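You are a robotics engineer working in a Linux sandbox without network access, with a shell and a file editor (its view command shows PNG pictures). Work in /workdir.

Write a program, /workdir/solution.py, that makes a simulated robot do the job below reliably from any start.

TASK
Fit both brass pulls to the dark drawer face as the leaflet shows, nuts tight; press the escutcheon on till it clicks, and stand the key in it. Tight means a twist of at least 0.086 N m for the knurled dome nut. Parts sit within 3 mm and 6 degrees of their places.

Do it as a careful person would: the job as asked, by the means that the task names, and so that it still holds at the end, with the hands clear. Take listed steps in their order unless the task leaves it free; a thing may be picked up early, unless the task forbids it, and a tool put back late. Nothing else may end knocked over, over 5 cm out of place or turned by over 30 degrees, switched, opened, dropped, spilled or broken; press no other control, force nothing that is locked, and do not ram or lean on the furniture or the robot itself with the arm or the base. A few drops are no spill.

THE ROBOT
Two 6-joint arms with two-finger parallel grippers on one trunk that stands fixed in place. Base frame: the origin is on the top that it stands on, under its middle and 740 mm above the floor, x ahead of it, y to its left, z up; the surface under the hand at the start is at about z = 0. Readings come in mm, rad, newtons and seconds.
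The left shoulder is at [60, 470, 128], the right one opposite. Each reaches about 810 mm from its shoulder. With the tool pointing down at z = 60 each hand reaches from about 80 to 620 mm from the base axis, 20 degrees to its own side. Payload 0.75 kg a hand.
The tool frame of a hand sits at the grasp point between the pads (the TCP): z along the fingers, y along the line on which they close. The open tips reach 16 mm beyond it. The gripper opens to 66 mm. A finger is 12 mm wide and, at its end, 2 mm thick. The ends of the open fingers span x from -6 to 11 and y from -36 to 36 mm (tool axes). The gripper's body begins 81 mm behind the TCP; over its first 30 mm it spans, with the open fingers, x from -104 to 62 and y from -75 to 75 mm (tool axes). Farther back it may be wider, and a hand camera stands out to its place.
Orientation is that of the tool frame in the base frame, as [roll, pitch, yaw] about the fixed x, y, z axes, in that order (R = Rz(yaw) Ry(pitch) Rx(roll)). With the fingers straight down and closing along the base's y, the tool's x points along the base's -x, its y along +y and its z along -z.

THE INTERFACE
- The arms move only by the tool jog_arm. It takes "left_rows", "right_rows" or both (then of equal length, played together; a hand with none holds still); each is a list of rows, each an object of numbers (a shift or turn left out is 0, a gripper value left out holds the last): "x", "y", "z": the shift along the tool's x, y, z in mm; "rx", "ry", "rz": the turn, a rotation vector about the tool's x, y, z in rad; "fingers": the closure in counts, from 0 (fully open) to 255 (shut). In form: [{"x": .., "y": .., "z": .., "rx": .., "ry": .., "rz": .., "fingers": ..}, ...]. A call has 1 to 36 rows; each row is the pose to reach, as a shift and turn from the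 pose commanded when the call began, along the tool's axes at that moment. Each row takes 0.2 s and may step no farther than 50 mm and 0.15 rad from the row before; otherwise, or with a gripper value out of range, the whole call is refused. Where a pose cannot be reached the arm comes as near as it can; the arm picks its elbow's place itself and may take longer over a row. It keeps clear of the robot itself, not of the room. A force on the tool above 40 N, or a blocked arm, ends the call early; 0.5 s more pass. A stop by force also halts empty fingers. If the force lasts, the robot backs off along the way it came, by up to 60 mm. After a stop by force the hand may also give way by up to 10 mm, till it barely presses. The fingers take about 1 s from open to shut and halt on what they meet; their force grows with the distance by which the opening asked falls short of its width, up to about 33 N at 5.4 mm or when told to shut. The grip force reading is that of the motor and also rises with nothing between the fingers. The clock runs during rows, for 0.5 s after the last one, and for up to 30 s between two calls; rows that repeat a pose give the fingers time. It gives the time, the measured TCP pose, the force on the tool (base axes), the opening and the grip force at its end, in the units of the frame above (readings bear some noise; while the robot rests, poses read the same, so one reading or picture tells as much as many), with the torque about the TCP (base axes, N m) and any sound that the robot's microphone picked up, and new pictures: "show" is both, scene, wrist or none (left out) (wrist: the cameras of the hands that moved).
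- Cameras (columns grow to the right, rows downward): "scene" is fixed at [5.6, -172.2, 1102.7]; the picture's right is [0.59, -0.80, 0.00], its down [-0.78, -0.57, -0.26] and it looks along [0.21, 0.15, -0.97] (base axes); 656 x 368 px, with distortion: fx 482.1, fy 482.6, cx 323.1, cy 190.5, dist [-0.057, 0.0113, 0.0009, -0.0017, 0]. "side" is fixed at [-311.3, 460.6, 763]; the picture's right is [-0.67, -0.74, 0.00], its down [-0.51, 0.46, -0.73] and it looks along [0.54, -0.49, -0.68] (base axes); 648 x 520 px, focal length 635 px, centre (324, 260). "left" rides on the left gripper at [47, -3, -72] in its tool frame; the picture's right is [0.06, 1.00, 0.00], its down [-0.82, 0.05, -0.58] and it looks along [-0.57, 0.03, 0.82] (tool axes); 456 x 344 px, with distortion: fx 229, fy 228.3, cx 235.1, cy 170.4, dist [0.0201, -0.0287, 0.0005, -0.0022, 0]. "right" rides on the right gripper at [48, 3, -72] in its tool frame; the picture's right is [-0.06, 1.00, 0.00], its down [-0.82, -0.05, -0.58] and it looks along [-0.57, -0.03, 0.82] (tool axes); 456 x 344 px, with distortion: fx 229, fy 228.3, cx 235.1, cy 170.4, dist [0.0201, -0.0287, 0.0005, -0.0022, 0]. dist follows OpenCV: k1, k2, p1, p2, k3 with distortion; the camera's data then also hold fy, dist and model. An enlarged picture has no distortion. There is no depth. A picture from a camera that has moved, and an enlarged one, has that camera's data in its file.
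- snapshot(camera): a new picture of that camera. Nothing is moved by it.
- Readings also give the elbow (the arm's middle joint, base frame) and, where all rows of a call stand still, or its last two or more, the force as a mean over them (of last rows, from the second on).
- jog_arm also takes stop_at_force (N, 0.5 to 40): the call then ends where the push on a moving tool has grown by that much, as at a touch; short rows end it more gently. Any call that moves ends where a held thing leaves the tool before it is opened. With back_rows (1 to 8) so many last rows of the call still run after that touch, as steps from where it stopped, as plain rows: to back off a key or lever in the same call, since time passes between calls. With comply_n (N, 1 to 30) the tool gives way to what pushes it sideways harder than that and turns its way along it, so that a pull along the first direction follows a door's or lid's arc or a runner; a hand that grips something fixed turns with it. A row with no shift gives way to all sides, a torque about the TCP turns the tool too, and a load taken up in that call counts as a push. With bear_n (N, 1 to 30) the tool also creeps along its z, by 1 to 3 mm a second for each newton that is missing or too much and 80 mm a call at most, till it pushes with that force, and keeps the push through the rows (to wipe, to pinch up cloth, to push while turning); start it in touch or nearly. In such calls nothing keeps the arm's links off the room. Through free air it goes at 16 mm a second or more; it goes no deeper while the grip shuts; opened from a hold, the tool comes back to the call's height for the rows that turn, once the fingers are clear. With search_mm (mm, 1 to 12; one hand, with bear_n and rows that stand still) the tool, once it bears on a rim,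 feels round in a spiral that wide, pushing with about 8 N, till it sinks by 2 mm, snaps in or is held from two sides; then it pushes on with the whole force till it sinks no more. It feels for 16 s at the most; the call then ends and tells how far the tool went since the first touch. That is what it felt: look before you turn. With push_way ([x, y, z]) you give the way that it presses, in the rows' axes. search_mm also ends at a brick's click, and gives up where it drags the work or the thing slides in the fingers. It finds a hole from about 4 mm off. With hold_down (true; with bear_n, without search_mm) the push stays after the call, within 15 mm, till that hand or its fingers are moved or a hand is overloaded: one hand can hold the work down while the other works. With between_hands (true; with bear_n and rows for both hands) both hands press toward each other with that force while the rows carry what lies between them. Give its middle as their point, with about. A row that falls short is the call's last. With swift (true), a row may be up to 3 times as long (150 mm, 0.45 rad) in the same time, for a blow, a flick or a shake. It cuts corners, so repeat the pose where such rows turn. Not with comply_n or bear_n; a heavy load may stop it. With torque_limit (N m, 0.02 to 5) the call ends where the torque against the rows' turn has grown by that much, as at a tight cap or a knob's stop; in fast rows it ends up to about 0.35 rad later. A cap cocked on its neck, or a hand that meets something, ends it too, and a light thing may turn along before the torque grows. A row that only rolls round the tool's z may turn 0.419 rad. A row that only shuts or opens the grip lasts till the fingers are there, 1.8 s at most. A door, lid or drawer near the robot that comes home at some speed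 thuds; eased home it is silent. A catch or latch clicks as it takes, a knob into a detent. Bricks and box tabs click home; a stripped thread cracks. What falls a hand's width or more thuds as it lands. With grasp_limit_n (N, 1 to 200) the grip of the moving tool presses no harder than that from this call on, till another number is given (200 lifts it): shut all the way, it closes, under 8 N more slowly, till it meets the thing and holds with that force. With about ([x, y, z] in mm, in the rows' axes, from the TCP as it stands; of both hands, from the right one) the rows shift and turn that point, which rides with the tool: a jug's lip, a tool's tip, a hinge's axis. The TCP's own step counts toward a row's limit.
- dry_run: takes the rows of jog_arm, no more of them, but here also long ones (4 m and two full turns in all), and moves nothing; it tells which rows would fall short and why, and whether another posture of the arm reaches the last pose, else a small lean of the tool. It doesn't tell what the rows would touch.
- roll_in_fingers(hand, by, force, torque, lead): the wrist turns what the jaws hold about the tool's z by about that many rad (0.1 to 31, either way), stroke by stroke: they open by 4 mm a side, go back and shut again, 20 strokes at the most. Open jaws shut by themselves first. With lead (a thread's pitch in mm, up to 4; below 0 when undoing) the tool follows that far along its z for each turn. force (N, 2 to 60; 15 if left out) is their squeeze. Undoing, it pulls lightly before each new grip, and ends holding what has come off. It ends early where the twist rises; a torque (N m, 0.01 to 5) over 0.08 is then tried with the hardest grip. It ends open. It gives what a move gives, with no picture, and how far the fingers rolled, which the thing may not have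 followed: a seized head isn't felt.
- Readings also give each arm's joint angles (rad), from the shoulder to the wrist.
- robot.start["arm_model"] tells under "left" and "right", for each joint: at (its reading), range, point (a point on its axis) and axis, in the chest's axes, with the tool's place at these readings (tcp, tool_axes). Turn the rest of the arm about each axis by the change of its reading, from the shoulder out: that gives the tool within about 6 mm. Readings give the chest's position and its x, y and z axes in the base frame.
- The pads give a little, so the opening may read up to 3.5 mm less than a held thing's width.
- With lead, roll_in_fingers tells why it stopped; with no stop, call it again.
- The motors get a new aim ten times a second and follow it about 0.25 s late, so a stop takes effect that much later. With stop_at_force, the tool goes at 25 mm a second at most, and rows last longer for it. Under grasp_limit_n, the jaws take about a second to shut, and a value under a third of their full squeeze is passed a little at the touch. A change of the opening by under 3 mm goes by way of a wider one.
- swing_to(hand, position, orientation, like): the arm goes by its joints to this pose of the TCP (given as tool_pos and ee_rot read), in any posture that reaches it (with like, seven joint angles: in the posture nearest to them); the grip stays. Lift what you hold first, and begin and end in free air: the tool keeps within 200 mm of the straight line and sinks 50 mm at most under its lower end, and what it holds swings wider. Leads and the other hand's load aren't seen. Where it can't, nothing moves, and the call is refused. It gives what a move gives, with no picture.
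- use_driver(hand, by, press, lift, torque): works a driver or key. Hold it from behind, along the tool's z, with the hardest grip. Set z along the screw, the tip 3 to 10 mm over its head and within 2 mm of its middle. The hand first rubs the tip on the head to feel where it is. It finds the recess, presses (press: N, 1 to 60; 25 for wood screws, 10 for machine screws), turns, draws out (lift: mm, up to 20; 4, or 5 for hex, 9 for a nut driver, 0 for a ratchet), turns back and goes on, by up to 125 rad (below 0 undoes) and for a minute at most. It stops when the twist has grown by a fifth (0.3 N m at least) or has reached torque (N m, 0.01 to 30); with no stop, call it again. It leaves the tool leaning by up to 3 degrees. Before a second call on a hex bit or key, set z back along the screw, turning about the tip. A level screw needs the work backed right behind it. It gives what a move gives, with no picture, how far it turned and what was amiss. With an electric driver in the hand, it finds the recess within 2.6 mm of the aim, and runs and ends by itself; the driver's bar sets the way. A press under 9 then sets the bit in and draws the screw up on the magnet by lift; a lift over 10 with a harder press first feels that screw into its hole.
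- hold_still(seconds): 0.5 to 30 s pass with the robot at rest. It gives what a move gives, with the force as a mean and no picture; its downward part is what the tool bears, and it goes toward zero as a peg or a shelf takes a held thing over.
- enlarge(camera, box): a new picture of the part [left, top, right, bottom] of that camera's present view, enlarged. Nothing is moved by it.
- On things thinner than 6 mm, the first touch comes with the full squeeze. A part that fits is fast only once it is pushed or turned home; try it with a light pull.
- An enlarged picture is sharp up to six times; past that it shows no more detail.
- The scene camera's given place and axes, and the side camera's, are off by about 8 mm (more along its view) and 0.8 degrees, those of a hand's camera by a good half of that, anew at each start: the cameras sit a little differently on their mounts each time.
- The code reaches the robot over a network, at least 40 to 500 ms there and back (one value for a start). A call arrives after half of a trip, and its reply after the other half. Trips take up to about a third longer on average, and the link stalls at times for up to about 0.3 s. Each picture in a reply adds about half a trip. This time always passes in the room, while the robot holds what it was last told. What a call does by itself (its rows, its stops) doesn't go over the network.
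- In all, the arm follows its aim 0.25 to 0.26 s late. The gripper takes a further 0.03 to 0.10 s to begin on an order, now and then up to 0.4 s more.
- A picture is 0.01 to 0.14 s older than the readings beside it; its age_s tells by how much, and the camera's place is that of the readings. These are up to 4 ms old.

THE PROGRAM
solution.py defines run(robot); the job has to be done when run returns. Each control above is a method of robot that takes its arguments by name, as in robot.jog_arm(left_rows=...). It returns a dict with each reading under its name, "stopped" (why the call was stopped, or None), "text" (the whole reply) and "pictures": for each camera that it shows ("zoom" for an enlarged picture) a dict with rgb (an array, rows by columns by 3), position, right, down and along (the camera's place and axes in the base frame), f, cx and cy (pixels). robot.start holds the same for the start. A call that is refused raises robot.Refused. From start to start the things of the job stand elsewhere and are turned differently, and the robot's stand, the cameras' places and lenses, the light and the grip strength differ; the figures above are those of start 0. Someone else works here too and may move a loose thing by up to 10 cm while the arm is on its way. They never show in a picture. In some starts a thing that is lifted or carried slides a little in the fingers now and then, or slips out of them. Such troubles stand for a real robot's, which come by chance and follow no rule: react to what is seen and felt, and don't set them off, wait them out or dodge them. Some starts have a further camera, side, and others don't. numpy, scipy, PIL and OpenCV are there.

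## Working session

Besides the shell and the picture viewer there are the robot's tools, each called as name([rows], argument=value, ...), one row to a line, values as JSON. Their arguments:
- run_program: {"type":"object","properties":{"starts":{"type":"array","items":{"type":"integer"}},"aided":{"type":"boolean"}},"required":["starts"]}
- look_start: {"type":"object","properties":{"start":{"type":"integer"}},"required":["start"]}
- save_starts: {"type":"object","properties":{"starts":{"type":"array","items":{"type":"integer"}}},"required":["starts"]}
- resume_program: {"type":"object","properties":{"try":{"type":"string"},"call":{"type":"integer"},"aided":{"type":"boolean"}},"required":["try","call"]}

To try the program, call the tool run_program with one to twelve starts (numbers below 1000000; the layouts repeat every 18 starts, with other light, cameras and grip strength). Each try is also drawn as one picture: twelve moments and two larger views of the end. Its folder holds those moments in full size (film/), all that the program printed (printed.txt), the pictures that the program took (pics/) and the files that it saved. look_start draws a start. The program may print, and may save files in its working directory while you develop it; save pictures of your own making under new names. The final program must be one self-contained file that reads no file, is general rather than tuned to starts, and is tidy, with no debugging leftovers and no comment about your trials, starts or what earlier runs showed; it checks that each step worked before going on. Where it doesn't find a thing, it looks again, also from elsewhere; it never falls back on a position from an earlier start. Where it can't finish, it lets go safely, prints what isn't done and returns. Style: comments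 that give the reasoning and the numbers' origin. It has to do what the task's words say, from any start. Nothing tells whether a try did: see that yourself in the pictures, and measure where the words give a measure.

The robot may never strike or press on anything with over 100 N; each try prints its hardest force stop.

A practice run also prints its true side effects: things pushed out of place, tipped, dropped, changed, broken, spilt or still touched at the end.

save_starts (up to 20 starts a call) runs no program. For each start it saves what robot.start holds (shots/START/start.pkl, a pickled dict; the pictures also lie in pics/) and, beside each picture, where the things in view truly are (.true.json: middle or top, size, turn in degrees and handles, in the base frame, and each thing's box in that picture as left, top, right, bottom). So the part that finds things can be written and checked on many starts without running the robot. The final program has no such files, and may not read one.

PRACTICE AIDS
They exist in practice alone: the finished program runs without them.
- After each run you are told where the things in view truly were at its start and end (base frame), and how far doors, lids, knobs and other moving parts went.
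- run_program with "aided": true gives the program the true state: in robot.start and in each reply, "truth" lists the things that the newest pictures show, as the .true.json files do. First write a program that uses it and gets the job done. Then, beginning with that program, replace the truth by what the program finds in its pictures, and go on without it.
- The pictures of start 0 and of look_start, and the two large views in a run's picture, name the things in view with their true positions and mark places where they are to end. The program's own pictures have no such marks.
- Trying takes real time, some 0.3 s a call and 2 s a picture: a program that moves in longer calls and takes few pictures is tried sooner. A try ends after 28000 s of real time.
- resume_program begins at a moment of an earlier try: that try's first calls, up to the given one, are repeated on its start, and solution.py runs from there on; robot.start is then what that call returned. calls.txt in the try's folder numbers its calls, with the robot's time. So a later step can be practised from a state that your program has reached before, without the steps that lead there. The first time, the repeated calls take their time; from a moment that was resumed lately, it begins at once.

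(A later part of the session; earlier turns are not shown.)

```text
    ~~~~~~~~~~^^
  File "solution.py", line 2698, in g
    r=f(*a,**k)
  File "solution.py", line 2017, in learn
    self.take_stock(everything)
    ~~~~~~~~~~~~~~~^^^^^^^^^^^^
  File "solution.py", line 2698, in g
    r=f(*a,**k)
  File "solution.py", line 2053, in take_stock
    self.examine(thing)
    ~~~~~~~~~~~~^^^^^^^
  File "solution.py", line 2085, in examine
    seen = min(self.sighted(wide, thing, 130), default=None,      # it may have been moved by 10 cm
               ~~~~~~~~~~~~^^^^^^^^^^^^^^^^^^
  File "solution.py", line 2699, in g
    if after: after(r,*a,**k)
              ~~~~~^^^^^^^^^^
  File "solution.py", line 2715, in <lambda>
    wrap_(Bench,'sighted',lambda r,b,v,t,w:(r or w==130) and log(' sighted' if w==130 else ' REST',t.place.round(),'%.0f'%t.size,'->',*['%d,%d/%d'%(*x.place[:2],x.size) for x in r]))
                                                             ~~~^^^^^^^^^^^^^^^^^^^^^^^^^^^^^^^^^^^^^^^^^^^^^^^^^^^^^^^^^^^^^^^^^^^^^^^^^^^^^^^^^^^^^^^^^^^^^^^^^^^^^^^^^^^^^^^^^^^^^
  File "solution.py", line 2651, in log
    print('[%d %.0f]' % (REC[0].n, REC[0].t), *a, file=_LOG[0], flush=True)
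    ~~~~~^^^^^^^^^^^^^^^^^^^^^^^^^^^^^^^^^^^^^^^^^^^^^^^^^^^^^^^^^^^^^^^^^^
TypeError: <lambda>() got an unexpected keyword argument 'file'

During handling of the above exception, another exception occurred:

Traceback (most recent call last):
  File "solution.py", line 2758, in run
    except Exception: log(traceback.format_exc()); print(traceback.format_exc()[-120:])
                      ~~~^^^^^^^^^^^^^^^^^^^^^^^^
  File "solution.py", line 2651, in log
    print('[%d %.0f]' % (REC[0].n, REC[0].t), *a, file=_LOG[0], flush=True)
    ~~~~~^^^^^^^^^^^^^^^^^^^^^^^^^^^^^^^^^^^^^^^^^^^^^^^^^^^^^^^^^^^^^^^^^^
TypeError: <lambda>() got an unexpected keyword argument 'file'

start 147: the program crashed; ended at 153 s after 104 calls; force stops 0; side effects: none; picture: runs/034_start147/film.png
truly, at the start (base frame, mm): brass backplate middle [285.0, 384.0, 21.0], turned -94.0 degrees; brass bail middle [172.0, 221.0, 3.0], turned -171.0 degrees; brass backplate middle [357.0, 385.0, 22.0], turned -90.0 degrees; brass bail middle [437.0, 331.0, 9.0], turned 83.0 degrees; brass pivot collar middle [293.0, -256.0, 15.0], turned 135.0 degrees; brass pivot collar middle [176.0, -355.0, 6.0], turned -133.0 degrees; brass pivot collar middle [209.0, -219.0, 8.0], turned -97.0 degrees; brass pivot collar middle [204.0, -381.0, 8.0], turned 94.0 degrees; steel drawer key middle [363.0, -356.0, 41.0], turned -90.0 degrees; knurled dome nut middle [491.0, -426.0, 7.0], turned -85.0 degrees; knurled dome nut middle [396.0, -41.0, 7.0], turned 86.0 degrees; knurled dome nut middle [117.0, -53.0, 7.0], turned -169.0 degrees; knurled dome nut middle [195.0, -170.0, 7.0], turned 71.0 degrees; brass escutcheon middle [364.0, -283.0, 19.0], turned -83.0 degrees; brasses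 leaflet middle [556.0, -53.0, 133.0], turned -91.0 degrees
truly, at the end (base frame, mm): brass backplate middle [285.0, 384.0, 21.0], turned -94.0 degrees; brass bail middle [172.0, 221.0, 3.0], turned -171.0 degrees; brass backplate middle [357.0, 385.0, 22.0], turned -90.0 degrees; brass bail middle [437.0, 331.0, 9.0], turned 83.0 degrees; brass pivot collar middle [293.0, -256.0, 15.0], turned 135.0 degrees; brass pivot collar middle [176.0, -355.0, 6.0], turned -133.0 degrees; brass pivot collar middle [209.0, -219.0, 8.0], turned -97.0 degrees; brass pivot collar middle [204.0, -381.0, 8.0], turned 94.0 degrees; steel drawer key middle [363.0, -356.0, 41.0], turned -90.0 degrees; knurled dome nut middle [491.0, -426.0, 7.0], turned -85.0 degrees; knurled dome nut middle [117.0, -53.0, 7.0], turned -169.0 degrees; knurled dome nut middle [195.0, -170.0, 7.0], turned 71.0 degrees; brass escutcheon middle [364.0, -283.0, 19.0], turned -83.0 degrees; magnifying glass middle [630.0, -460.0, 9.0], turned -115.0 degrees; work gloves middle [598.0, 449.0, 13.0], turned -70.0 degrees; brasses leaflet middle [556.0, -53.0, 133.0], turned -91.0 degrees
Traceback (most recent call last):
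  File "solution.py", line 2757, in run
    _run(robot)
    ~~~~^^^^^^^
  File "solution.py", line 2617, in run
    stage()
    ~~~~~^^
  File "solution.py", line 2598, in work
    self.persist(self.prepare, lambda: self.seats, 3)
    ~~~~~~~~~~~~^^^^^^^^^^^^^^^^^^^^^^^^^^^^^^^^^^^^^
  File "solution.py", line 2587, in persist
    step()
    ~~~~^^
  File "solution.py", line 2508, in prepare
    self.learn()
    ~~~~~~~~~~^^
  File "solution.py", line 2698, in g
    r=f(*a,**k)
  File "solution.py", line 2017, in learn
    self.take_stock(everything)
    ~~~~~~~~~~~~~~~^^^^^^^^^^^^
  File "solution.py", line 2698, in g
    r=f(*a,**k)
  File "solution.py", line 2053, in take_stock
    self.examine(thing)
    ~~~~~~~~~~~~^^^^^^^
  File "solution.py", line 2085, in examine
    seen = min(self.sighted(wide, thing, 130), default=None,      # it may have been moved by 10 cm
               ~~~~~~~~~~~~^^^^^^^^^^^^^^^^^^
  File "solution.py", line 2699, in g
    if after: after(r,*a,**k)
              ~~~~~^^^^^^^^^^
  File "solution.py", line 2715, in <lambda>
    wrap_(Bench,'sighted',lambda r,b,v,t,w:(r or w==130) and log(' sighted' if w==130 else ' REST',t.place.round(),'%.0f'%t.size,'->',*['%d,%d/%d'%(*x.place[:2],x.size) for x in r]))
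                                                             ~~~^^^^^^^^^^^^^^^^^^^^^^^^^^^^^^^^^^^^^^^^^^^^^^^^^^^^^^^^^^^^^^^^^^^^^^^^^^^^^^^^^^^^^^^^^^^^^^^^^^^^^^^^^^^^^^^^^^^^^
  File "solution.py", line 2651, in log
    print('[%d %.0f]' % (REC[0].n, REC[0].t), *a, file=_LOG[0], flush=True)
    ~~~~~^^^^^^^^^^^^^^^^^^^^^^^^^^^^^^^^^^^^^^^^^^^^^^^^^^^^^^^^^^^^^^^^^^
TypeError: <lambda>() got an unexpected keyword argument 'file'

During handling of the above exception, another exception occurred:

Traceback (most recent call last):
  File "solution.py", line 2758, in run
    except Exception: log(traceback.format_exc()); print(traceback.format_exc()[-120:])
                      ~~~^^^^^^^^^^^^^^^^^^^^^^^^
  File "solution.py", line 2651, in log
    print('[%d %.0f]' % (REC[0].n, REC[0].t), *a, file=_LOG[0], flush=True)
    ~~~~~^^^^^^^^^^^^^^^^^^^^^^^^^^^^^^^^^^^^^^^^^^^^^^^^^^^^^^^^^^^^^^^^^^
TypeError: <lambda>() got an unexpected keyword argument 'file'

start 115: the program crashed; ended at 170 s after 98 calls; force stops 0; side effects: none; picture: runs/034_start115/film.png
truly, at the start (base frame, mm): brass backplate middle [272.0, 285.0, 22.0], turned -90.0 degrees; brass bail middle [168.0, 32.0, 3.0], turned 64.0 degrees; brass backplate middle [369.0, 271.0, 21.0], turned -85.0 degrees; brass bail middle [190.0, 286.0, 7.0], turned -6.0 degrees; brass pivot collar middle [391.0, -99.0, 6.0], turned 159.0 degrees; brass pivot collar middle [213.0, -170.0, 6.0], turned -93.0 degrees; brass pivot collar middle [294.0, -368.0, 15.0], turned -99.0 degrees; brass pivot collar middle [315.0, -428.0, 15.0], turned 178.0 degrees; steel drawer key middle [363.0, -456.0, 41.0], turned -90.0 degrees; knurled dome nut middle [37.0, -330.0, 7.0], turned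 2.0 degrees; knurled dome nut middle [195.0, -277.0, 7.0], turned -77.0 degrees; knurled dome nut middle [541.0, -407.0, 7.0], turned 40.0 degrees; knurled dome nut middle [475.0, -457.0, 7.0], turned 104.0 degrees; brass escutcheon middle [362.0, -350.0, 20.0], turned -95.0 degrees; work gloves middle [598.0, 349.0, 13.0], turned -70.0 degrees; brasses leaflet middle [563.0, -97.0, 133.0], turned -83.0 degrees
truly, at the end (base frame, mm): brass backplate middle [272.0, 285.0, 22.0], turned -90.0 degrees; brass bail middle [168.0, 32.0, 3.0], turned 64.0 degrees; brass backplate middle [369.0, 271.0, 21.0], turned -85.0 degrees; brass bail middle [190.0, 286.0, 7.0], turned -6.0 degrees; brass pivot collar middle [391.0, -99.0, 6.0], turned 159.0 degrees; brass pivot collar middle [213.0, -170.0, 6.0], turned -93.0 degrees; brass pivot collar middle [294.0, -368.0, 15.0], turned -99.0 degrees; brass pivot collar middle [315.0, -428.0, 15.0], turned 178.0 degrees; steel drawer key middle [363.0, -456.0, 41.0], turned -90.0 degrees; knurled dome nut middle [37.0, -330.0, 7.0], turned 2.0 degrees; knurled dome nut middle [195.0, -277.0, 7.0], turned -77.0 degrees; knurled dome nut middle [541.0, -407.0, 7.0], turned 40.0 degrees; knurled dome nut middle [475.0, -457.0, 7.0], turned 104.0 degrees; brass escutcheon middle [362.0, -350.0, 20.0], turned -95.0 degrees; magnifying glass middle [630.0, -560.0, 9.0], turned -115.0 degrees; work gloves middle [598.0, 349.0, 13.0], turned -70.0 degrees
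Traceback (most recent call last):
  File "solution.py", line 2757, in run
    _run(robot)
    ~~~~^^^^^^^
  File "solution.py", line 2617, in run
    stage()
    ~~~~~^^
  File "solution.py", line 2598, in work
    self.persist(self.prepare, lambda: self.seats, 3)
    ~~~~~~~~~~~~^^^^^^^^^^^^^^^^^^^^^^^^^^^^^^^^^^^^^
  File "solution.py", line 2587, in persist
    step()
    ~~~~^^
  File "solution.py", line 2508, in prepare
    self.learn()
    ~~~~~~~~~~^^
  File "solution.py", line 2698, in g
    r=f(*a,**k)
  File "solution.py", line 2017, in learn
    self.take_stock(everything)
    ~~~~~~~~~~~~~~~^^^^^^^^^^^^
  File "solution.py", line 2698, in g
    r=f(*a,**k)
  File "solution.py", line 2053, in take_stock
    self.examine(thing)
    ~~~~~~~~~~~~^^^^^^^
  File "solution.py", line 2085, in examine
    seen = min(self.sighted(wide, thing, 130), default=None,      # it may have been moved by 10 cm
               ~~~~~~~~~~~~^^^^^^^^^^^^^^^^^^
  File "solution.py", line 2699, in g
    if after: after(r,*a,**k)
              ~~~~~^^^^^^^^^^
  File "solution.py", line 2715, in <lambda>
    wrap_(Bench,'sighted',lambda r,b,v,t,w:(r or w==130) and log(' sighted' if w==130 else ' REST',t.place.round(),'%.0f'%t.size,'->',*['%d,%d/%d'%(*x.place[:2],x.size) for x in r]))
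                                                             ~~~^^^^^^^^^^^^^^^^^^^^^^^^^^^^^^^^^^^^^^^^^^^^^^^^^^^^^^^^^^^^^^^^^^^^^^^^^^^^^^^^^^^^^^^^^^^^^^^^^^^^^^^^^^^^^^^^^^^^^
  File "solution.py", line 2651, in log
    print('[%d %.0f]' % (REC[0].n, REC[0].t), *a, file=_LOG[0], flush=True)
    ~~~~~^^^^^^^^^^^^^^^^^^^^^^^^^^^^^^^^^^^^^^^^^^^^^^^^^^^^^^^^^^^^^^^^^^
TypeError: <lambda>() got an unexpected keyword argument 'file'

During handling of the above exception, another exception occurred:

Traceback (most recent call last):
  File "solution.py", line 2758, in run
    except Exception: log(traceback.format_exc()); print(traceback.format_exc()[-120:])
                      ~~~^^^^^^^^^^^^^^^^^^^^^^^^
  File "solution.py", line 2651, in log
    print('[%d %.0f]' % (REC[0].n, REC[0].t), *a, file=_LOG[0], flush=True)
    ~~~~~^^^^^^^^^^^^^^^^^^^^^^^^^^^^^^^^^^^^^^^^^^^^^^^^^^^^^^^^^^^^^^^^^^
TypeError: <lambda>() got an unexpected keyword argument 'file'

start 128: the program crashed; ended at 159 s after 101 calls; force stops 0; side effects: none; picture: runs/034_start128/film.png
truly, at the start (base frame, mm): brass backplate middle [233.0, 416.0, 22.0], turned -80.0 degrees; brass bail middle [125.0, 94.0, 3.0], turned 9.0 degrees; brass backplate middle [307.0, 435.0, 22.0], turned -90.0 degrees; brass bail middle [347.0, 310.0, 12.0], turned 52.0 degrees; brass pivot collar middle [419.0, -211.0, 6.0], turned 101.0 degrees; brass pivot collar middle [335.0, -129.0, 6.0], turned 9.0 degrees; brass pivot collar middle [75.0, -294.0, 6.0], turned -102.0 degrees; brass pivot collar middle [130.0, -46.0, 6.0], turned -76.0 degrees; steel drawer key middle [313.0, -306.0, 41.0], turned -90.0 degrees; knurled dome nut middle [126.0, -175.0, 7.0], turned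 151.0 degrees; knurled dome nut middle [248.0, -196.0, 16.0], turned -83.0 degrees; knurled dome nut middle [335.0, -389.0, 7.0], turned -23.0 degrees; knurled dome nut middle [193.0, 45.0, 7.0], turned 168.0 degrees; brass escutcheon middle [311.0, -214.0, 20.0], turned -87.0 degrees; brasses leaflet middle [473.0, 32.0, 133.0], turned -86.0 degrees
truly, at the end (base frame, mm): brass backplate middle [233.0, 416.0, 22.0], turned -80.0 degrees; brass bail middle [125.0, 94.0, 3.0], turned 9.0 degrees; brass backplate middle [307.0, 435.0, 22.0], turned -90.0 degrees; brass bail middle [347.0, 310.0, 12.0], turned 52.0 degrees; brass pivot collar middle [419.0, -211.0, 6.0], turned 101.0 degrees; brass pivot collar middle [335.0, -129.0, 6.0], turned 9.0 degrees; brass pivot collar middle [75.0, -294.0, 6.0], turned -102.0 degrees; brass pivot collar middle [130.0, -46.0, 6.0], turned -76.0 degrees; steel drawer key middle [313.0, -306.0, 41.0], turned -90.0 degrees; knurled dome nut middle [126.0, -175.0, 7.0], turned 151.0 degrees; knurled dome nut middle [248.0, -196.0, 16.0], turned -83.0 degrees; knurled dome nut middle [335.0, -389.0, 7.0], turned -23.0 degrees; knurled dome nut middle [193.0, 45.0, 7.0], turned 168.0 degrees; brass escutcheon middle [311.0, -214.0, 20.0], turned -87.0 degrees; magnifying glass middle [580.0, -410.0, 9.0], turned -115.0 degrees; work gloves middle [548.0, 499.0, 13.0], turned -70.0 degrees
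Traceback (most recent call last):
  File "solution.py", line 2757, in run
    _run(robot)
    ~~~~^^^^^^^
  File "solution.py", line 2617, in run
    stage()
    ~~~~~^^
  File "solution.py", line 2598, in work
    self.persist(self.prepare, lambda: self.seats, 3)
    ~~~~~~~~~~~~^^^^^^^^^^^^^^^^^^^^^^^^^^^^^^^^^^^^^
  File "solution.py", line 2587, in persist
    step()
    ~~~~^^
  File "solution.py", line 2508, in prepare
    self.learn()
    ~~~~~~~~~~^^
  File "solution.py", line 2698, in g
    r=f(*a,**k)
  File "solution.py", line 2017, in learn
    self.take_stock(everything)
    ~~~~~~~~~~~~~~~^^^^^^^^^^^^
  File "solution.py", line 2698, in g
    r=f(*a,**k)
  File "solution.py", line 2053, in take_stock
    self.examine(thing)
    ~~~~~~~~~~~~^^^^^^^
  File "solution.py", line 2085, in examine
    seen = min(self.sighted(wide, thing, 130), default=None,      # it may have been moved by 10 cm
               ~~~~~~~~~~~~^^^^^^^^^^^^^^^^^^
  File "solution.py", line 2699, in g
    if after: after(r,*a,**k)
              ~~~~~^^^^^^^^^^
  File "solution.py", line 2715, in <lambda>
    wrap_(Bench,'sighted',lambda r,b,v,t,w:(r or w==130) and log(' sighted' if w==130 else ' REST',t.place.round(),'%.0f'%t.size,'->',*['%d,%d/%d'%(*x.place[:2],x.size) for x in r]))
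                                                             ~~~^^^^^^^^^^^^^^^^^^^^^^^^^^^^^^^^^^^^^^^^^^^^^^^^^^^^^^^^^^^^^^^^^^^^^^^^^^^^^^^^^^^^^^^^^^^^^^^^^^^^^^^^^^^^^^^^^^^^^
  File "solution.py", line 2651, in log
    print('[%d %.0f]' % (REC[0].n, REC[0].t), *a, file=_LOG[0], flush=True)
    ~~~~~^^^^^^^^^^^^^^^^^^^^^^^^^^^^^^^^^^^^^^^^^^^^^^^^^^^^^^^^^^^^^^^^^^
TypeError: <lambda>() got an unexpected keyword argument 'file'

During handling of the above exception, another exception occurred:

Traceback (most recent call last):
  File "solution.py", line 2758, in run
    except Exception: log(traceback.format_exc()); print(traceback.format_exc()[-120:])
                      ~~~^^^^^^^^^^^^^^^^^^^^^^^^
  File "solution.py", line 2651, in log
    print('[%d %.0f]' % (REC[0].n, REC[0].t), *a, file=_LOG[0], flush=True)
    ~~~~~^^^^^^^^^^^^^^^^^^^^^^^^^^^^^^^^^^^^^^^^^^^^^^^^^^^^^^^^^^^^^^^^^^
TypeError: <lambda>() got an unexpected keyword argument 'file'

start 135: the program crashed; ended at 142 s after 101 calls; force stops 0; side effects: none; picture: runs/034_start135/film.png
truly, at the start (base frame, mm): brass backplate middle [222.0, 435.0, 22.0], turned -90.0 degrees; brass bail middle [200.0, 268.0, 15.0], turned 131.0 degrees; brass backplate middle [303.0, 421.0, 22.0], turned -103.0 degrees; brass bail middle [107.0, 293.0, 3.0], turned 91.0 degrees; brass pivot collar middle [184.0, 129.0, 6.0], turned -64.0 degrees; brass pivot collar middle [378.0, -330.0, 6.0], turned 20.0 degrees; brass pivot collar middle [31.0, -273.0, 6.0], turned 101.0 degrees; brass pivot collar middle [239.0, -426.0, 6.0], turned 161.0 degrees; steel drawer key middle [313.0, -306.0, 41.0], turned -90.0 degrees; knurled dome nut middle [134.0, -174.0, 7.0], turned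 -84.0 degrees; knurled dome nut middle [60.0, -122.0, 7.0], turned -20.0 degrees; knurled dome nut middle [347.0, -12.0, 7.0], turned -53.0 degrees; knurled dome nut middle [176.0, -158.0, 16.0], turned -179.0 degrees; brass escutcheon middle [243.0, -249.0, 10.0], turned -92.0 degrees; brasses leaflet middle [494.0, 44.0, 133.0], turned -85.0 degrees; work gloves middle [548.0, 499.0, 13.0], turned -70.0 degrees
truly, at the end (base frame, mm): brass backplate middle [222.0, 435.0, 22.0], turned -90.0 degrees; brass bail middle [200.0, 268.0, 15.0], turned 131.0 degrees; brass backplate middle [303.0, 421.0, 22.0], turned -103.0 degrees; brass bail middle [107.0, 293.0, 3.0], turned 91.0 degrees; brass pivot collar middle [184.0, 129.0, 6.0], turned -64.0 degrees; brass pivot collar middle [378.0, -330.0, 6.0], turned 20.0 degrees; brass pivot collar middle [31.0, -273.0, 6.0], turned 101.0 degrees; brass pivot collar middle [239.0, -426.0, 6.0], turned 161.0 degrees; steel drawer key middle [313.0, -306.0, 41.0], turned -90.0 degrees; knurled dome nut middle [134.0, -174.0, 7.0], turned -84.0 degrees; knurled dome nut middle [60.0, -122.0, 7.0], turned -20.0 degrees; knurled dome nut middle [347.0, -12.0, 7.0], turned -53.0 degrees; knurled dome nut middle [176.0, -158.0, 16.0], turned -179.0 degrees; brass escutcheon middle [243.0, -249.0, 10.0], turned -92.0 degrees; magnifying glass middle [580.0, -410.0, 9.0], turned -115.0 degrees; work gloves middle [548.0, 499.0, 13.0], turned -70.0 degrees
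Traceback (most recent call last):
  File "solution.py", line 2757, in run
    _run(robot)
    ~~~~^^^^^^^
  File "solution.py", line 2617, in run
    stage()
    ~~~~~^^
  File "solution.py", line 2598, in work
    self.persist(self.prepare, lambda: self.seats, 3)
    ~~~~~~~~~~~~^^^^^^^^^^^^^^^^^^^^^^^^^^^^^^^^^^^^^
  File "solution.py", line 2587, in persist
    step()
    ~~~~^^
  File "solution.py", line 2508, in prepare
    self.learn()
    ~~~~~~~~~~^^
  File "solution.py", line 2698, in g
    r=f(*a,**k)
  File "solution.py", line 2017, in learn
    self.take_stock(everything)
    ~~~~~~~~~~~~~~~^^^^^^^^^^^^
  File "solution.py", line 2698, in g
    r=f(*a,**k)
  File "solution.py", line 2053, in take_stock
    self.examine(thing)
    ~~~~~~~~~~~~^^^^^^^
  File "solution.py", line 2085, in examine
    seen = min(self.sighted(wide, thing, 130), default=None,      # it may have been moved by 10 cm
               ~~~~~~~~~~~~^^^^^^^^^^^^^^^^^^
  File "solution.py", line 2699, in g
    if after: after(r,*a,**k)
              ~~~~~^^^^^^^^^^
  File "solution.py", line 2715, in <lambda>
    wrap_(Bench,'sighted',lambda r,b,v,t,w:(r or w==130) and log(' sighted' if w==130 else ' REST',t.place.round(),'%.0f'%t.size,'->',*['%d,%d/%d'%(*x.place[:2],x.size) for x in r]))
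                                                             ~~~^^^^^^^^^^^^^^^^^^^^^^^^^^^^^^^^^^^^^^^^^^^^^^^^^^^^^^^^^^^^^^^^^^^^^^^^^^^^^^^^^^^^^^^^^^^^^^^^^^^^^^^^^^^^^^^^^^^^^
  File "solution.py", line 2651, in log
    print('[%d %.0f]' % (REC[0].n, REC[0].t), *a, file=_LOG[0], flush=True)
    ~~~~~^^^^^^^^^^^^^^^^^^^^^^^^^^^^^^^^^^^^^^^^^^^^^^^^^^^^^^^^^^^^^^^^^^
TypeError: <lambda>() got an unexpected keyword argument 'file'

During handling of the above exception, another exception occurred:

Traceback (most recent call last):
  File "solution.py", line 2758, in run
    except Exception: log(traceback.format_exc()); print(traceback.format_exc()[-120:])
                      ~~~^^^^^^^^^^^^^^^^^^^^^^^^
  File "solution.py", line 2651, in log
    print('[%d %.0f]' % (REC[0].n, REC[0].t), *a, file=_LOG[0], flush=True)
    ~~~~~^^^^^^^^^^^^^^^^^^^^^^^^^^^^^^^^^^^^^^^^^^^^^^^^^^^^^^^^^^^^^^^^^^
TypeError: <lambda>() got an unexpected keyword argument 'file'

start 130: the program crashed; ended at 146 s after 101 calls; force stops 0; side effects: none; picture: runs/034_start130/film.png
truly, at the start (base frame, mm): brass backplate middle [272.0, 385.0, 22.0], turned -90.0 degrees; brass bail middle [353.0, 222.0, 18.0], turned 126.0 degrees; brass backplate middle [347.0, 365.0, 22.0], turned -83.0 degrees; brass bail middle [176.0, 335.0, 3.0], turned -17.0 degrees; brass pivot collar middle [141.0, -58.0, 6.0], turned 47.0 degrees; brass pivot collar middle [178.0, -342.0, 6.0], turned 42.0 degrees; brass pivot collar middle [91.0, -92.0, 6.0], turned -157.0 degrees; brass pivot collar middle [184.0, -260.0, 6.0], turned 39.0 degrees; steel drawer key middle [363.0, -356.0, 41.0], turned -90.0 degrees; knurled dome nut middle [384.0, 77.0, 7.0], turned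 140.0 degrees; knurled dome nut middle [475.0, -216.0, 7.0], turned 20.0 degrees; knurled dome nut middle [294.0, -351.0, 16.0], turned -23.0 degrees; knurled dome nut middle [110.0, -271.0, 7.0], turned -1.0 degrees; brass escutcheon middle [311.0, -265.0, 10.0], turned -94.0 degrees; brasses leaflet middle [535.0, 40.0, 133.0], turned -97.0 degrees
truly, at the end (base frame, mm): brass backplate middle [272.0, 385.0, 22.0], turned -90.0 degrees; brass bail middle [353.0, 222.0, 18.0], turned 126.0 degrees; brass backplate middle [347.0, 365.0, 22.0], turned -83.0 degrees; brass bail middle [176.0, 335.0, 3.0], turned -17.0 degrees; brass pivot collar middle [141.0, -58.0, 6.0], turned 47.0 degrees; brass pivot collar middle [178.0, -342.0, 6.0], turned 42.0 degrees; brass pivot collar middle [91.0, -92.0, 6.0], turned -157.0 degrees; brass pivot collar middle [184.0, -260.0, 6.0], turned 39.0 degrees; steel drawer key middle [363.0, -356.0, 41.0], turned -90.0 degrees; knurled dome nut middle [384.0, 77.0, 7.0], turned 140.0 degrees; knurled dome nut middle [475.0, -216.0, 7.0], turned 20.0 degrees; knurled dome nut middle [294.0, -351.0, 16.0], turned -23.0 degrees; knurled dome nut middle [110.0, -271.0, 7.0], turned -1.0 degrees; brass escutcheon middle [311.0, -265.0, 10.0], turned -94.0 degrees; magnifying glass middle [630.0, -460.0, 9.0], turned -115.0 degrees; work gloves middle [598.0, 449.0, 13.0], turned -70.0 degrees
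Traceback (most recent call last):
  File "solution.py", line 2757, in run
    _run(robot)
    ~~~~^^^^^^^
  File "solution.py", line 2617, in run
    stage()
    ~~~~~^^
  File "solution.py", line 2598, in work
    self.persist(self.prepare, lambda: self.seats, 3)
    ~~~~~~~~~~~~^^^^^^^^^^^^^^^^^^^^^^^^^^^^^^^^^^^^^
  File "solution.py", line 2587, in persist
    step()
    ~~~~^^
  File "solution.py", line 2508, in prepare
    self.learn()
    ~~~~~~~~~~^^
  File "solution.py", line 2698, in g
    r=f(*a,**k)
  File "solution.py", line 2017, in learn
    self.take_stock(everything)
    ~~~~~~~~~~~~~~~^^^^^^^^^^^^
  File "solution.py", line 2698, in g
    r=f(*a,**k)
  File "solution.py", line 2053, in take_stock
    self.examine(thing)
    ~~~~~~~~~~~~^^^^^^^
  File "solution.py", line 2085, in examine
    seen = min(self.sighted(wide, thing, 130), default=None,      # it may have been moved by 10 cm
               ~~~~~~~~~~~~^^^^^^^^^^^^^^^^^^
  File "solution.py", line 2699, in g
    if after: after(r,*a,**k)
              ~~~~~^^^^^^^^^^
  File "solution.py", line 2715, in <lambda>
    wrap_(Bench,'sighted',lambda r,b,v,t,w:(r or w==130) and log(' sighted' if w==130 else ' REST',t.place.round(),'%.0f'%t.size,'->',*['%d,%d/%d'%(*x.place[:2],x.size) for x in r]))
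                                                             ~~~^^^^^^^^^^^^^^^^^^^^^^^^^^^^^^^^^^^^^^^^^^^^^^^^^^^^^^^^^^^^^^^^^^^^^^^^^^^^^^^^^^^^^^^^^^^^^^^^^^^^^^^^^^^^^^^^^^^^^
  File "solution.py", line 2651, in log
    print('[%d %.0f]' % (REC[0].n, REC[0].t), *a, file=_LOG[0], flush=True)
    ~~~~~^^^^^^^^^^^^^^^^^^^^^^^^^^^^^^^^^^^^^^^^^^^^^^^^^^^^^^^^^^^^^^^^^^
TypeError: <lambda>() got an unexpected keyword argument 'file'

During handling of the above exception, another exception occurred:

Traceback (most recent call last):
  File "solution.py", line 2758, in run
    except Exception: log(traceback.format_exc()); print(traceback.format_exc()[-120:])
                      ~~~^^^^^^^^^^^^^^^^^^^^^^^^
  File "solution.py", line 2651, in log
    print('[%d %.0f]' % (REC[0].n, REC[0].t), *a, file=_LOG[0], flush=True)
    ~~~~~^^^^^^^^^^^^^^^^^^^^^^^^^^^^^^^^^^^^^^^^^^^^^^^^^^^^^^^^^^^^^^^^^^
TypeError: <lambda>() got an unexpected keyword argument 'file'

start 133: the program crashed; ended at 144 s after 98 calls; force stops 0; side effects: none; picture: runs/034_start133/film.png
truly, at the start (base frame, mm): brass backplate middle [272.0, 285.0, 22.0], turned -90.0 degrees; brass bail middle [168.0, 32.0, 3.0], turned 64.0 degrees; brass backplate middle [369.0, 271.0, 21.0], turned -85.0 degrees; brass bail middle [190.0, 286.0, 7.0], turned -6.0 degrees; brass pivot collar middle [391.0, -99.0, 6.0], turned 159.0 degrees; brass pivot collar middle [213.0, -170.0, 6.0], turned -93.0 degrees; brass pivot collar middle [294.0, -368.0, 15.0], turned -99.0 degrees; brass pivot collar middle [315.0, -428.0, 15.0], turned 178.0 degrees; steel drawer key middle [363.0, -456.0, 41.0], turned -90.0 degrees; knurled dome nut middle [541.0, -407.0, 7.0], turned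 40.0 degrees; knurled dome nut middle [475.0, -457.0, 7.0], turned 104.0 degrees; brass escutcheon middle [362.0, -350.0, 20.0], turned -95.0 degrees; brasses leaflet middle [563.0, -97.0, 133.0], turned -83.0 degrees; magnifying glass middle [630.0, -560.0, 9.0], turned -115.0 degrees
truly, at the end (base frame, mm): brass backplate middle [272.0, 285.0, 22.0], turned -90.0 degrees; brass bail middle [168.0, 32.0, 3.0], turned 64.0 degrees; brass backplate middle [369.0, 271.0, 21.0], turned -85.0 degrees; brass bail middle [190.0, 286.0, 7.0], turned -6.0 degrees; brass pivot collar middle [391.0, -99.0, 6.0], turned 159.0 degrees; brass pivot collar middle [213.0, -170.0, 6.0], turned -93.0 degrees; brass pivot collar middle [294.0, -368.0, 15.0], turned -99.0 degrees; brass pivot collar middle [315.0, -428.0, 15.0], turned 178.0 degrees; steel drawer key middle [363.0, -456.0, 41.0], turned -90.0 degrees; knurled dome nut middle [541.0, -407.0, 7.0], turned 40.0 degrees; knurled dome nut middle [475.0, -457.0, 7.0], turned 104.0 degrees; brass escutcheon middle [362.0, -350.0, 20.0], turned -95.0 degrees; magnifying glass middle [630.0, -560.0, 9.0], turned -115.0 degrees; work gloves middle [598.0, 349.0, 13.0], turned -70.0 degrees; brasses leaflet middle [563.0, -97.0, 133.0], turned -83.0 degrees
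Traceback (most recent call last):
  File "solution.py", line 2757, in run
    _run(robot)
    ~~~~^^^^^^^
  File "solution.py", line 2617, in run
    stage()
    ~~~~~^^
  File "solution.py", line 2598, in work
    self.persist(self.prepare, lambda: self.seats, 3)
    ~~~~~~~~~~~~^^^^^^^^^^^^^^^^^^^^^^^^^^^^^^^^^^^^^
  File "solution.py", line 2587, in persist
    step()
    ~~~~^^
  File "solution.py", line 2508, in prepare
    self.learn()
    ~~~~~~~~~~^^
  File "solution.py", line 2698, in g
    r=f(*a,**k)
  File "solution.py", line 2017, in learn
    self.take_stock(everything)
    ~~~~~~~~~~~~~~~^^^^^^^^^^^^
  File "solution.py", line 2698, in g
    r=f(*a,**k)
  File "solution.py", line 2053, in take_stock
    self.examine(thing)
    ~~~~~~~~~~~~^^^^^^^
  File "solution.py", line 2085, in examine
    seen = min(self.sighted(wide, thing, 130), default=None,      # it may have been moved by 10 cm
               ~~~~~~~~~~~~^^^^^^^^^^^^^^^^^^
  File "solution.py", line 2699, in g
    if after: after(r,*a,**k)
              ~~~~~^^^^^^^^^^
  File "solution.py", line 2715, in <lambda>
    wrap_(Bench,'sighted',lambda r,b,v,t,w:(r or w==130) and log(' sighted' if w==130 else ' REST',t.place.round(),'%.0f'%t.size,'->',*['%d,%d/%d'%(*x.place[:2],x.size) for x in r]))
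                                                             ~~~^^^^^^^^^^^^^^^^^^^^^^^^^^^^^^^^^^^^^^^^^^^^^^^^^^^^^^^^^^^^^^^^^^^^^^^^^^^^^^^^^^^^^^^^^^^^^^^^^^^^^^^^^^^^^^^^^^^^^
  File "solution.py", line 2651, in log
    print('[%d %.0f]' % (REC[0].n, REC[0].t), *a, file=_LOG[0], flush=True)
    ~~~~~^^^^^^^^^^^^^^^^^^^^^^^^^^^^^^^^^^^^^^^^^^^^^^^^^^^^^^^^^^^^^^^^^^
TypeError: <lambda>() got an unexpected keyword argument 'file'

During handling of the above exception, another exception occurred:

Traceback (most recent call last):
  File "solution.py", line 2758, in run
    except Exception: log(traceback.format_exc()); print(traceback.format_exc()[-120:])
                      ~~~^^^^^^^^^^^^^^^^^^^^^^^^
  File "solution.py", line 2651, in log
    print('[%d %.0f]' % (REC[0].n, REC[0].t), *a, file=_LOG[0], flush=True)
    ~~~~~^^^^^^^^^^^^^^^^^^^^^^^^^^^^^^^^^^^^^^^^^^^^^^^^^^^^^^^^^^^^^^^^^^
TypeError: <lambda>() got an unexpected keyword argument 'file'

start 134: the program crashed; ended at 172 s after 104 calls; force stops 0; side effects: none; picture: runs/034_start134/film.png
truly, at the start (base frame, mm): brass backplate middle [273.0, 373.0, 22.0], turned -87.0 degrees; brass bail middle [161.0, 65.0, 3.0], turned 67.0 degrees; brass backplate middle [381.0, 368.0, 19.0], turned -85.0 degrees; brass bail middle [178.0, 193.0, 3.0], turned -169.0 degrees; brass pivot collar middle [290.0, -372.0, 15.0], turned 159.0 degrees; brass pivot collar middle [308.0, -189.0, 6.0], turned -91.0 degrees; brass pivot collar middle [193.0, -414.0, 6.0], turned 110.0 degrees; brass pivot collar middle [497.0, -290.0, 6.0], turned 56.0 degrees; steel drawer key middle [363.0, -356.0, 41.0], turned -90.0 degrees; knurled dome nut middle [240.0, -70.0, 7.0], turned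 -177.0 degrees; knurled dome nut middle [375.0, -68.0, 7.0], turned 7.0 degrees; knurled dome nut middle [174.0, -335.0, 7.0], turned -94.0 degrees; knurled dome nut middle [163.0, -198.0, 7.0], turned 117.0 degrees; brass escutcheon middle [291.0, -301.0, 10.0], turned -117.0 degrees; brasses leaflet middle [535.0, -9.0, 133.0], turned -86.0 degrees
truly, at the end (base frame, mm): brass backplate middle [273.0, 373.0, 22.0], turned -87.0 degrees; brass bail middle [161.0, 65.0, 3.0], turned 67.0 degrees; brass backplate middle [381.0, 368.0, 19.0], turned -85.0 degrees; brass bail middle [178.0, 193.0, 3.0], turned -169.0 degrees; brass pivot collar middle [290.0, -372.0, 15.0], turned 159.0 degrees; brass pivot collar middle [308.0, -189.0, 6.0], turned -91.0 degrees; brass pivot collar middle [193.0, -414.0, 6.0], turned 110.0 degrees; brass pivot collar middle [497.0, -290.0, 6.0], turned 56.0 degrees; steel drawer key middle [363.0, -356.0, 41.0], turned -90.0 degrees; knurled dome nut middle [240.0, -70.0, 7.0], turned -177.0 degrees; knurled dome nut middle [174.0, -335.0, 7.0], turned -94.0 degrees; knurled dome nut middle [163.0, -198.0, 7.0], turned 117.0 degrees; brass escutcheon middle [291.0, -301.0, 10.0], turned -117.0 degrees; magnifying glass middle [630.0, -460.0, 9.0], turned -115.0 degrees; work gloves middle [598.0, 449.0, 13.0], turned -70.0 degrees; brasses leaflet middle [535.0, -9.0, 133.0], turned -86.0 degrees
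Traceback (most recent call last):
  File "solution.py", line 2757, in run
    _run(robot)
    ~~~~^^^^^^^
  File "solution.py", line 2617, in run
    stage()
    ~~~~~^^
  File "solution.py", line 2598, in work
    self.persist(self.prepare, lambda: self.seats, 3)
    ~~~~~~~~~~~~^^^^^^^^^^^^^^^^^^^^^^^^^^^^^^^^^^^^^
  File "solution.py", line 2587, in persist
    step()
    ~~~~^^
  File "solution.py", line 2508, in prepare
    self.learn()
    ~~~~~~~~~~^^
  File "solution.py", line 2698, in g
    r=f(*a,**k)
  File "solution.py", line 2017, in learn
    self.take_stock(everything)
    ~~~~~~~~~~~~~~~^^^^^^^^^^^^
  File "solution.py", line 2698, in g
    r=f(*a,**k)
  File "solution.py", line 2053, in take_stock
    self.examine(thing)
    ~~~~~~~~~~~~^^^^^^^
  File "solution.py", line 2085, in examine
    seen = min(self.sighted(wide, thing, 130), default=None,      # it may have been moved by 10 cm
               ~~~~~~~~~~~~^^^^^^^^^^^^^^^^^^
  File "solution.py", line 2699, in g
    if after: after(r,*a,**k)
              ~~~~~^^^^^^^^^^
  File "solution.py", line 2715, in <lambda>
    wrap_(Bench,'sighted',lambda r,b,v,t,w:(r or w==130) and log(' sighted' if w==130 else ' REST',t.place.round(),'%.0f'%t.size,'->',*['%d,%d/%d'%(*x.place[:2],x.size) for x in r]))
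                                                             ~~~^^^^^^^^^^^^^^^^^^^^^^^^^^^^^^^^^^^^^^^^^^^^^^^^^^^^^^^^^^^^^^^^^^^^^^^^^^^^^^^^^^^^^^^^^^^^^^^^^^^^^^^^^^^^^^^^^^^^^
  File "solution.py", line 2651, in log
    print('[%d %.0f]' % (REC[0].n, REC[0].t), *a, file=_LOG[0], flush=True)
    ~~~~~^^^^^^^^^^^^^^^^^^^^^^^^^^^^^^^^^^^^^^^^^^^^^^^^^^^^^^^^^^^^^^^^^^
TypeError: <lambda>() got an unexpected keyword argument 'file'

During handling of the above exception, another exception occurred:

Traceback (most recent call last):
  File "solution.py", line 2758, in run
    except Exception: log(traceback.format_exc()); print(traceback.format_exc()[-120:])
                      ~~~^^^^^^^^^^^^^^^^^^^^^^^^
  File "solution.py", line 2651, in log
    print('[%d %.0f]' % (REC[0].n, REC[0].t), *a, file=_LOG[0], flush=True)
    ~~~~~^^^^^^^^^^^^^^^^^^^^^^^^^^^^^^^^^^^^^^^^^^^^^^^^^^^^^^^^^^^^^^^^^^
TypeError: <lambda>() got an unexpected keyword argument 'file'
```

```bash
cd /workdir && cp v/solution_033.py solution.py && wc -l solution.py && diff -r src v/src_033; cat dev/bails.py; cat dev/build.py
```

```text
2621 solution.py
diff -r src/90_fitting.py v/src_033/90_fitting.py
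283c283
<         """Whether a flat part shows on its seat. If it shows over 2.5 mm or 5 degrees off, it is loose again."""
---
>         """Whether a flat part shows on its seat, to within 2.5 mm and 5 degrees."""
288,293c288,289
<         shows = agreement(kind, pose, [view]) > 0.55
<         if shows and (length(pose.p - seat.p) > 2.5 or abs(wrap(pose.yaw - seat.yaw)) > np.radians(5)):
<             self.begun = None
<             self.things.append(Thing.known(kind, pose, [view]))
<             raise Trouble(f"the {kind.name} lies beside its seat")
<         return shows
---
>         return (agreement(kind, pose, [view]) > 0.55 and length(pose.p - seat.p) < 2.5
>                 and abs(wrap(pose.yaw - seat.yaw)) < np.radians(5))
VAR={'v':0,'n':0}
def _tr(kind):
    return [(t['centre'],t['yaw'],t['tilt']) for t in (REC[0].last.get('truth') or {}).get('things',[]) if 'bail' in t['name'] and t['centre'][2]>35] if isinstance(REC[0].last.get('truth'),dict) else [(t['centre'],t['yaw'],t['tilt']) for t in (REC[0].last.get('truth') or []) if 'bail' in t['name'] and t['centre'][2]>35]
def is_seen(self, arm, kind, seat):
    self.rise(arm); arm.grip(WIDEST)
    view = self.look(arm, seat(kind.middle), kind.size + 30)
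    pose = refined(kind, seat, [view], [3, 3, 0.1, 0.005, 0.005, 0.1], [4, 2, 1])
    sc=agreement(kind, pose, [view])
    if kind is BAIL:
        d=seat.inverse()(pose.p); tr=min(_tr(kind) or [([0,0,0],0,0)],key=lambda t:abs(t[0][1]-seat.p[1]))
        log('SEAT',arm.name,VAR['v'],'%.2f %.2f %.1f %.2f'%(d[0],d[1],wrap(pose.yaw-seat.yaw)*57.3,sc),*tr[0],tr[1],tr[2])
        VAR['n']+=1; VAR['v']=(VAR['v']+1)%3
        if VAR['n']%6 and sc>.55:
            self.begun=None; self.things.append(Thing.known(kind, pose, [view])); raise Trouble('again')
    return sc>.55
Fitter.is_seen=is_seen
_goes=Fitter.goes_on
def goes_on(self,arm,kind,held,entry):
    if kind is BAIL and VAR['v']>0:
        if VAR['v']==2: arm.settle(entry.raised(-4),held.p,8)
        return True
    return _goes(self,arm,kind,held,entry)
Fitter.goes_on=goes_on
for k in (COLLAR,NUT,ESCUTCHEON,KEY): SEATS.pop(k)
Fitter.has_clicked=lambda s:True
MOST=60
import builtins; print=lambda *a:None
# build.py [extra dev files...] -> solution.py ; with no args builds the final program
import sys,glob
s=''.join(open(f).read() for f in sorted(glob.glob('/workdir/src/*.py')))
if len(sys.argv)>1:
    for f in ['dev/harness.py']+sys.argv[1:]: s+='\n'+open('/workdir/'+f).read()
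open('/workdir/solution.py','w').write(s); compile(s,'solution.py','exec'); print(len(s.splitlines()),'lines')
```

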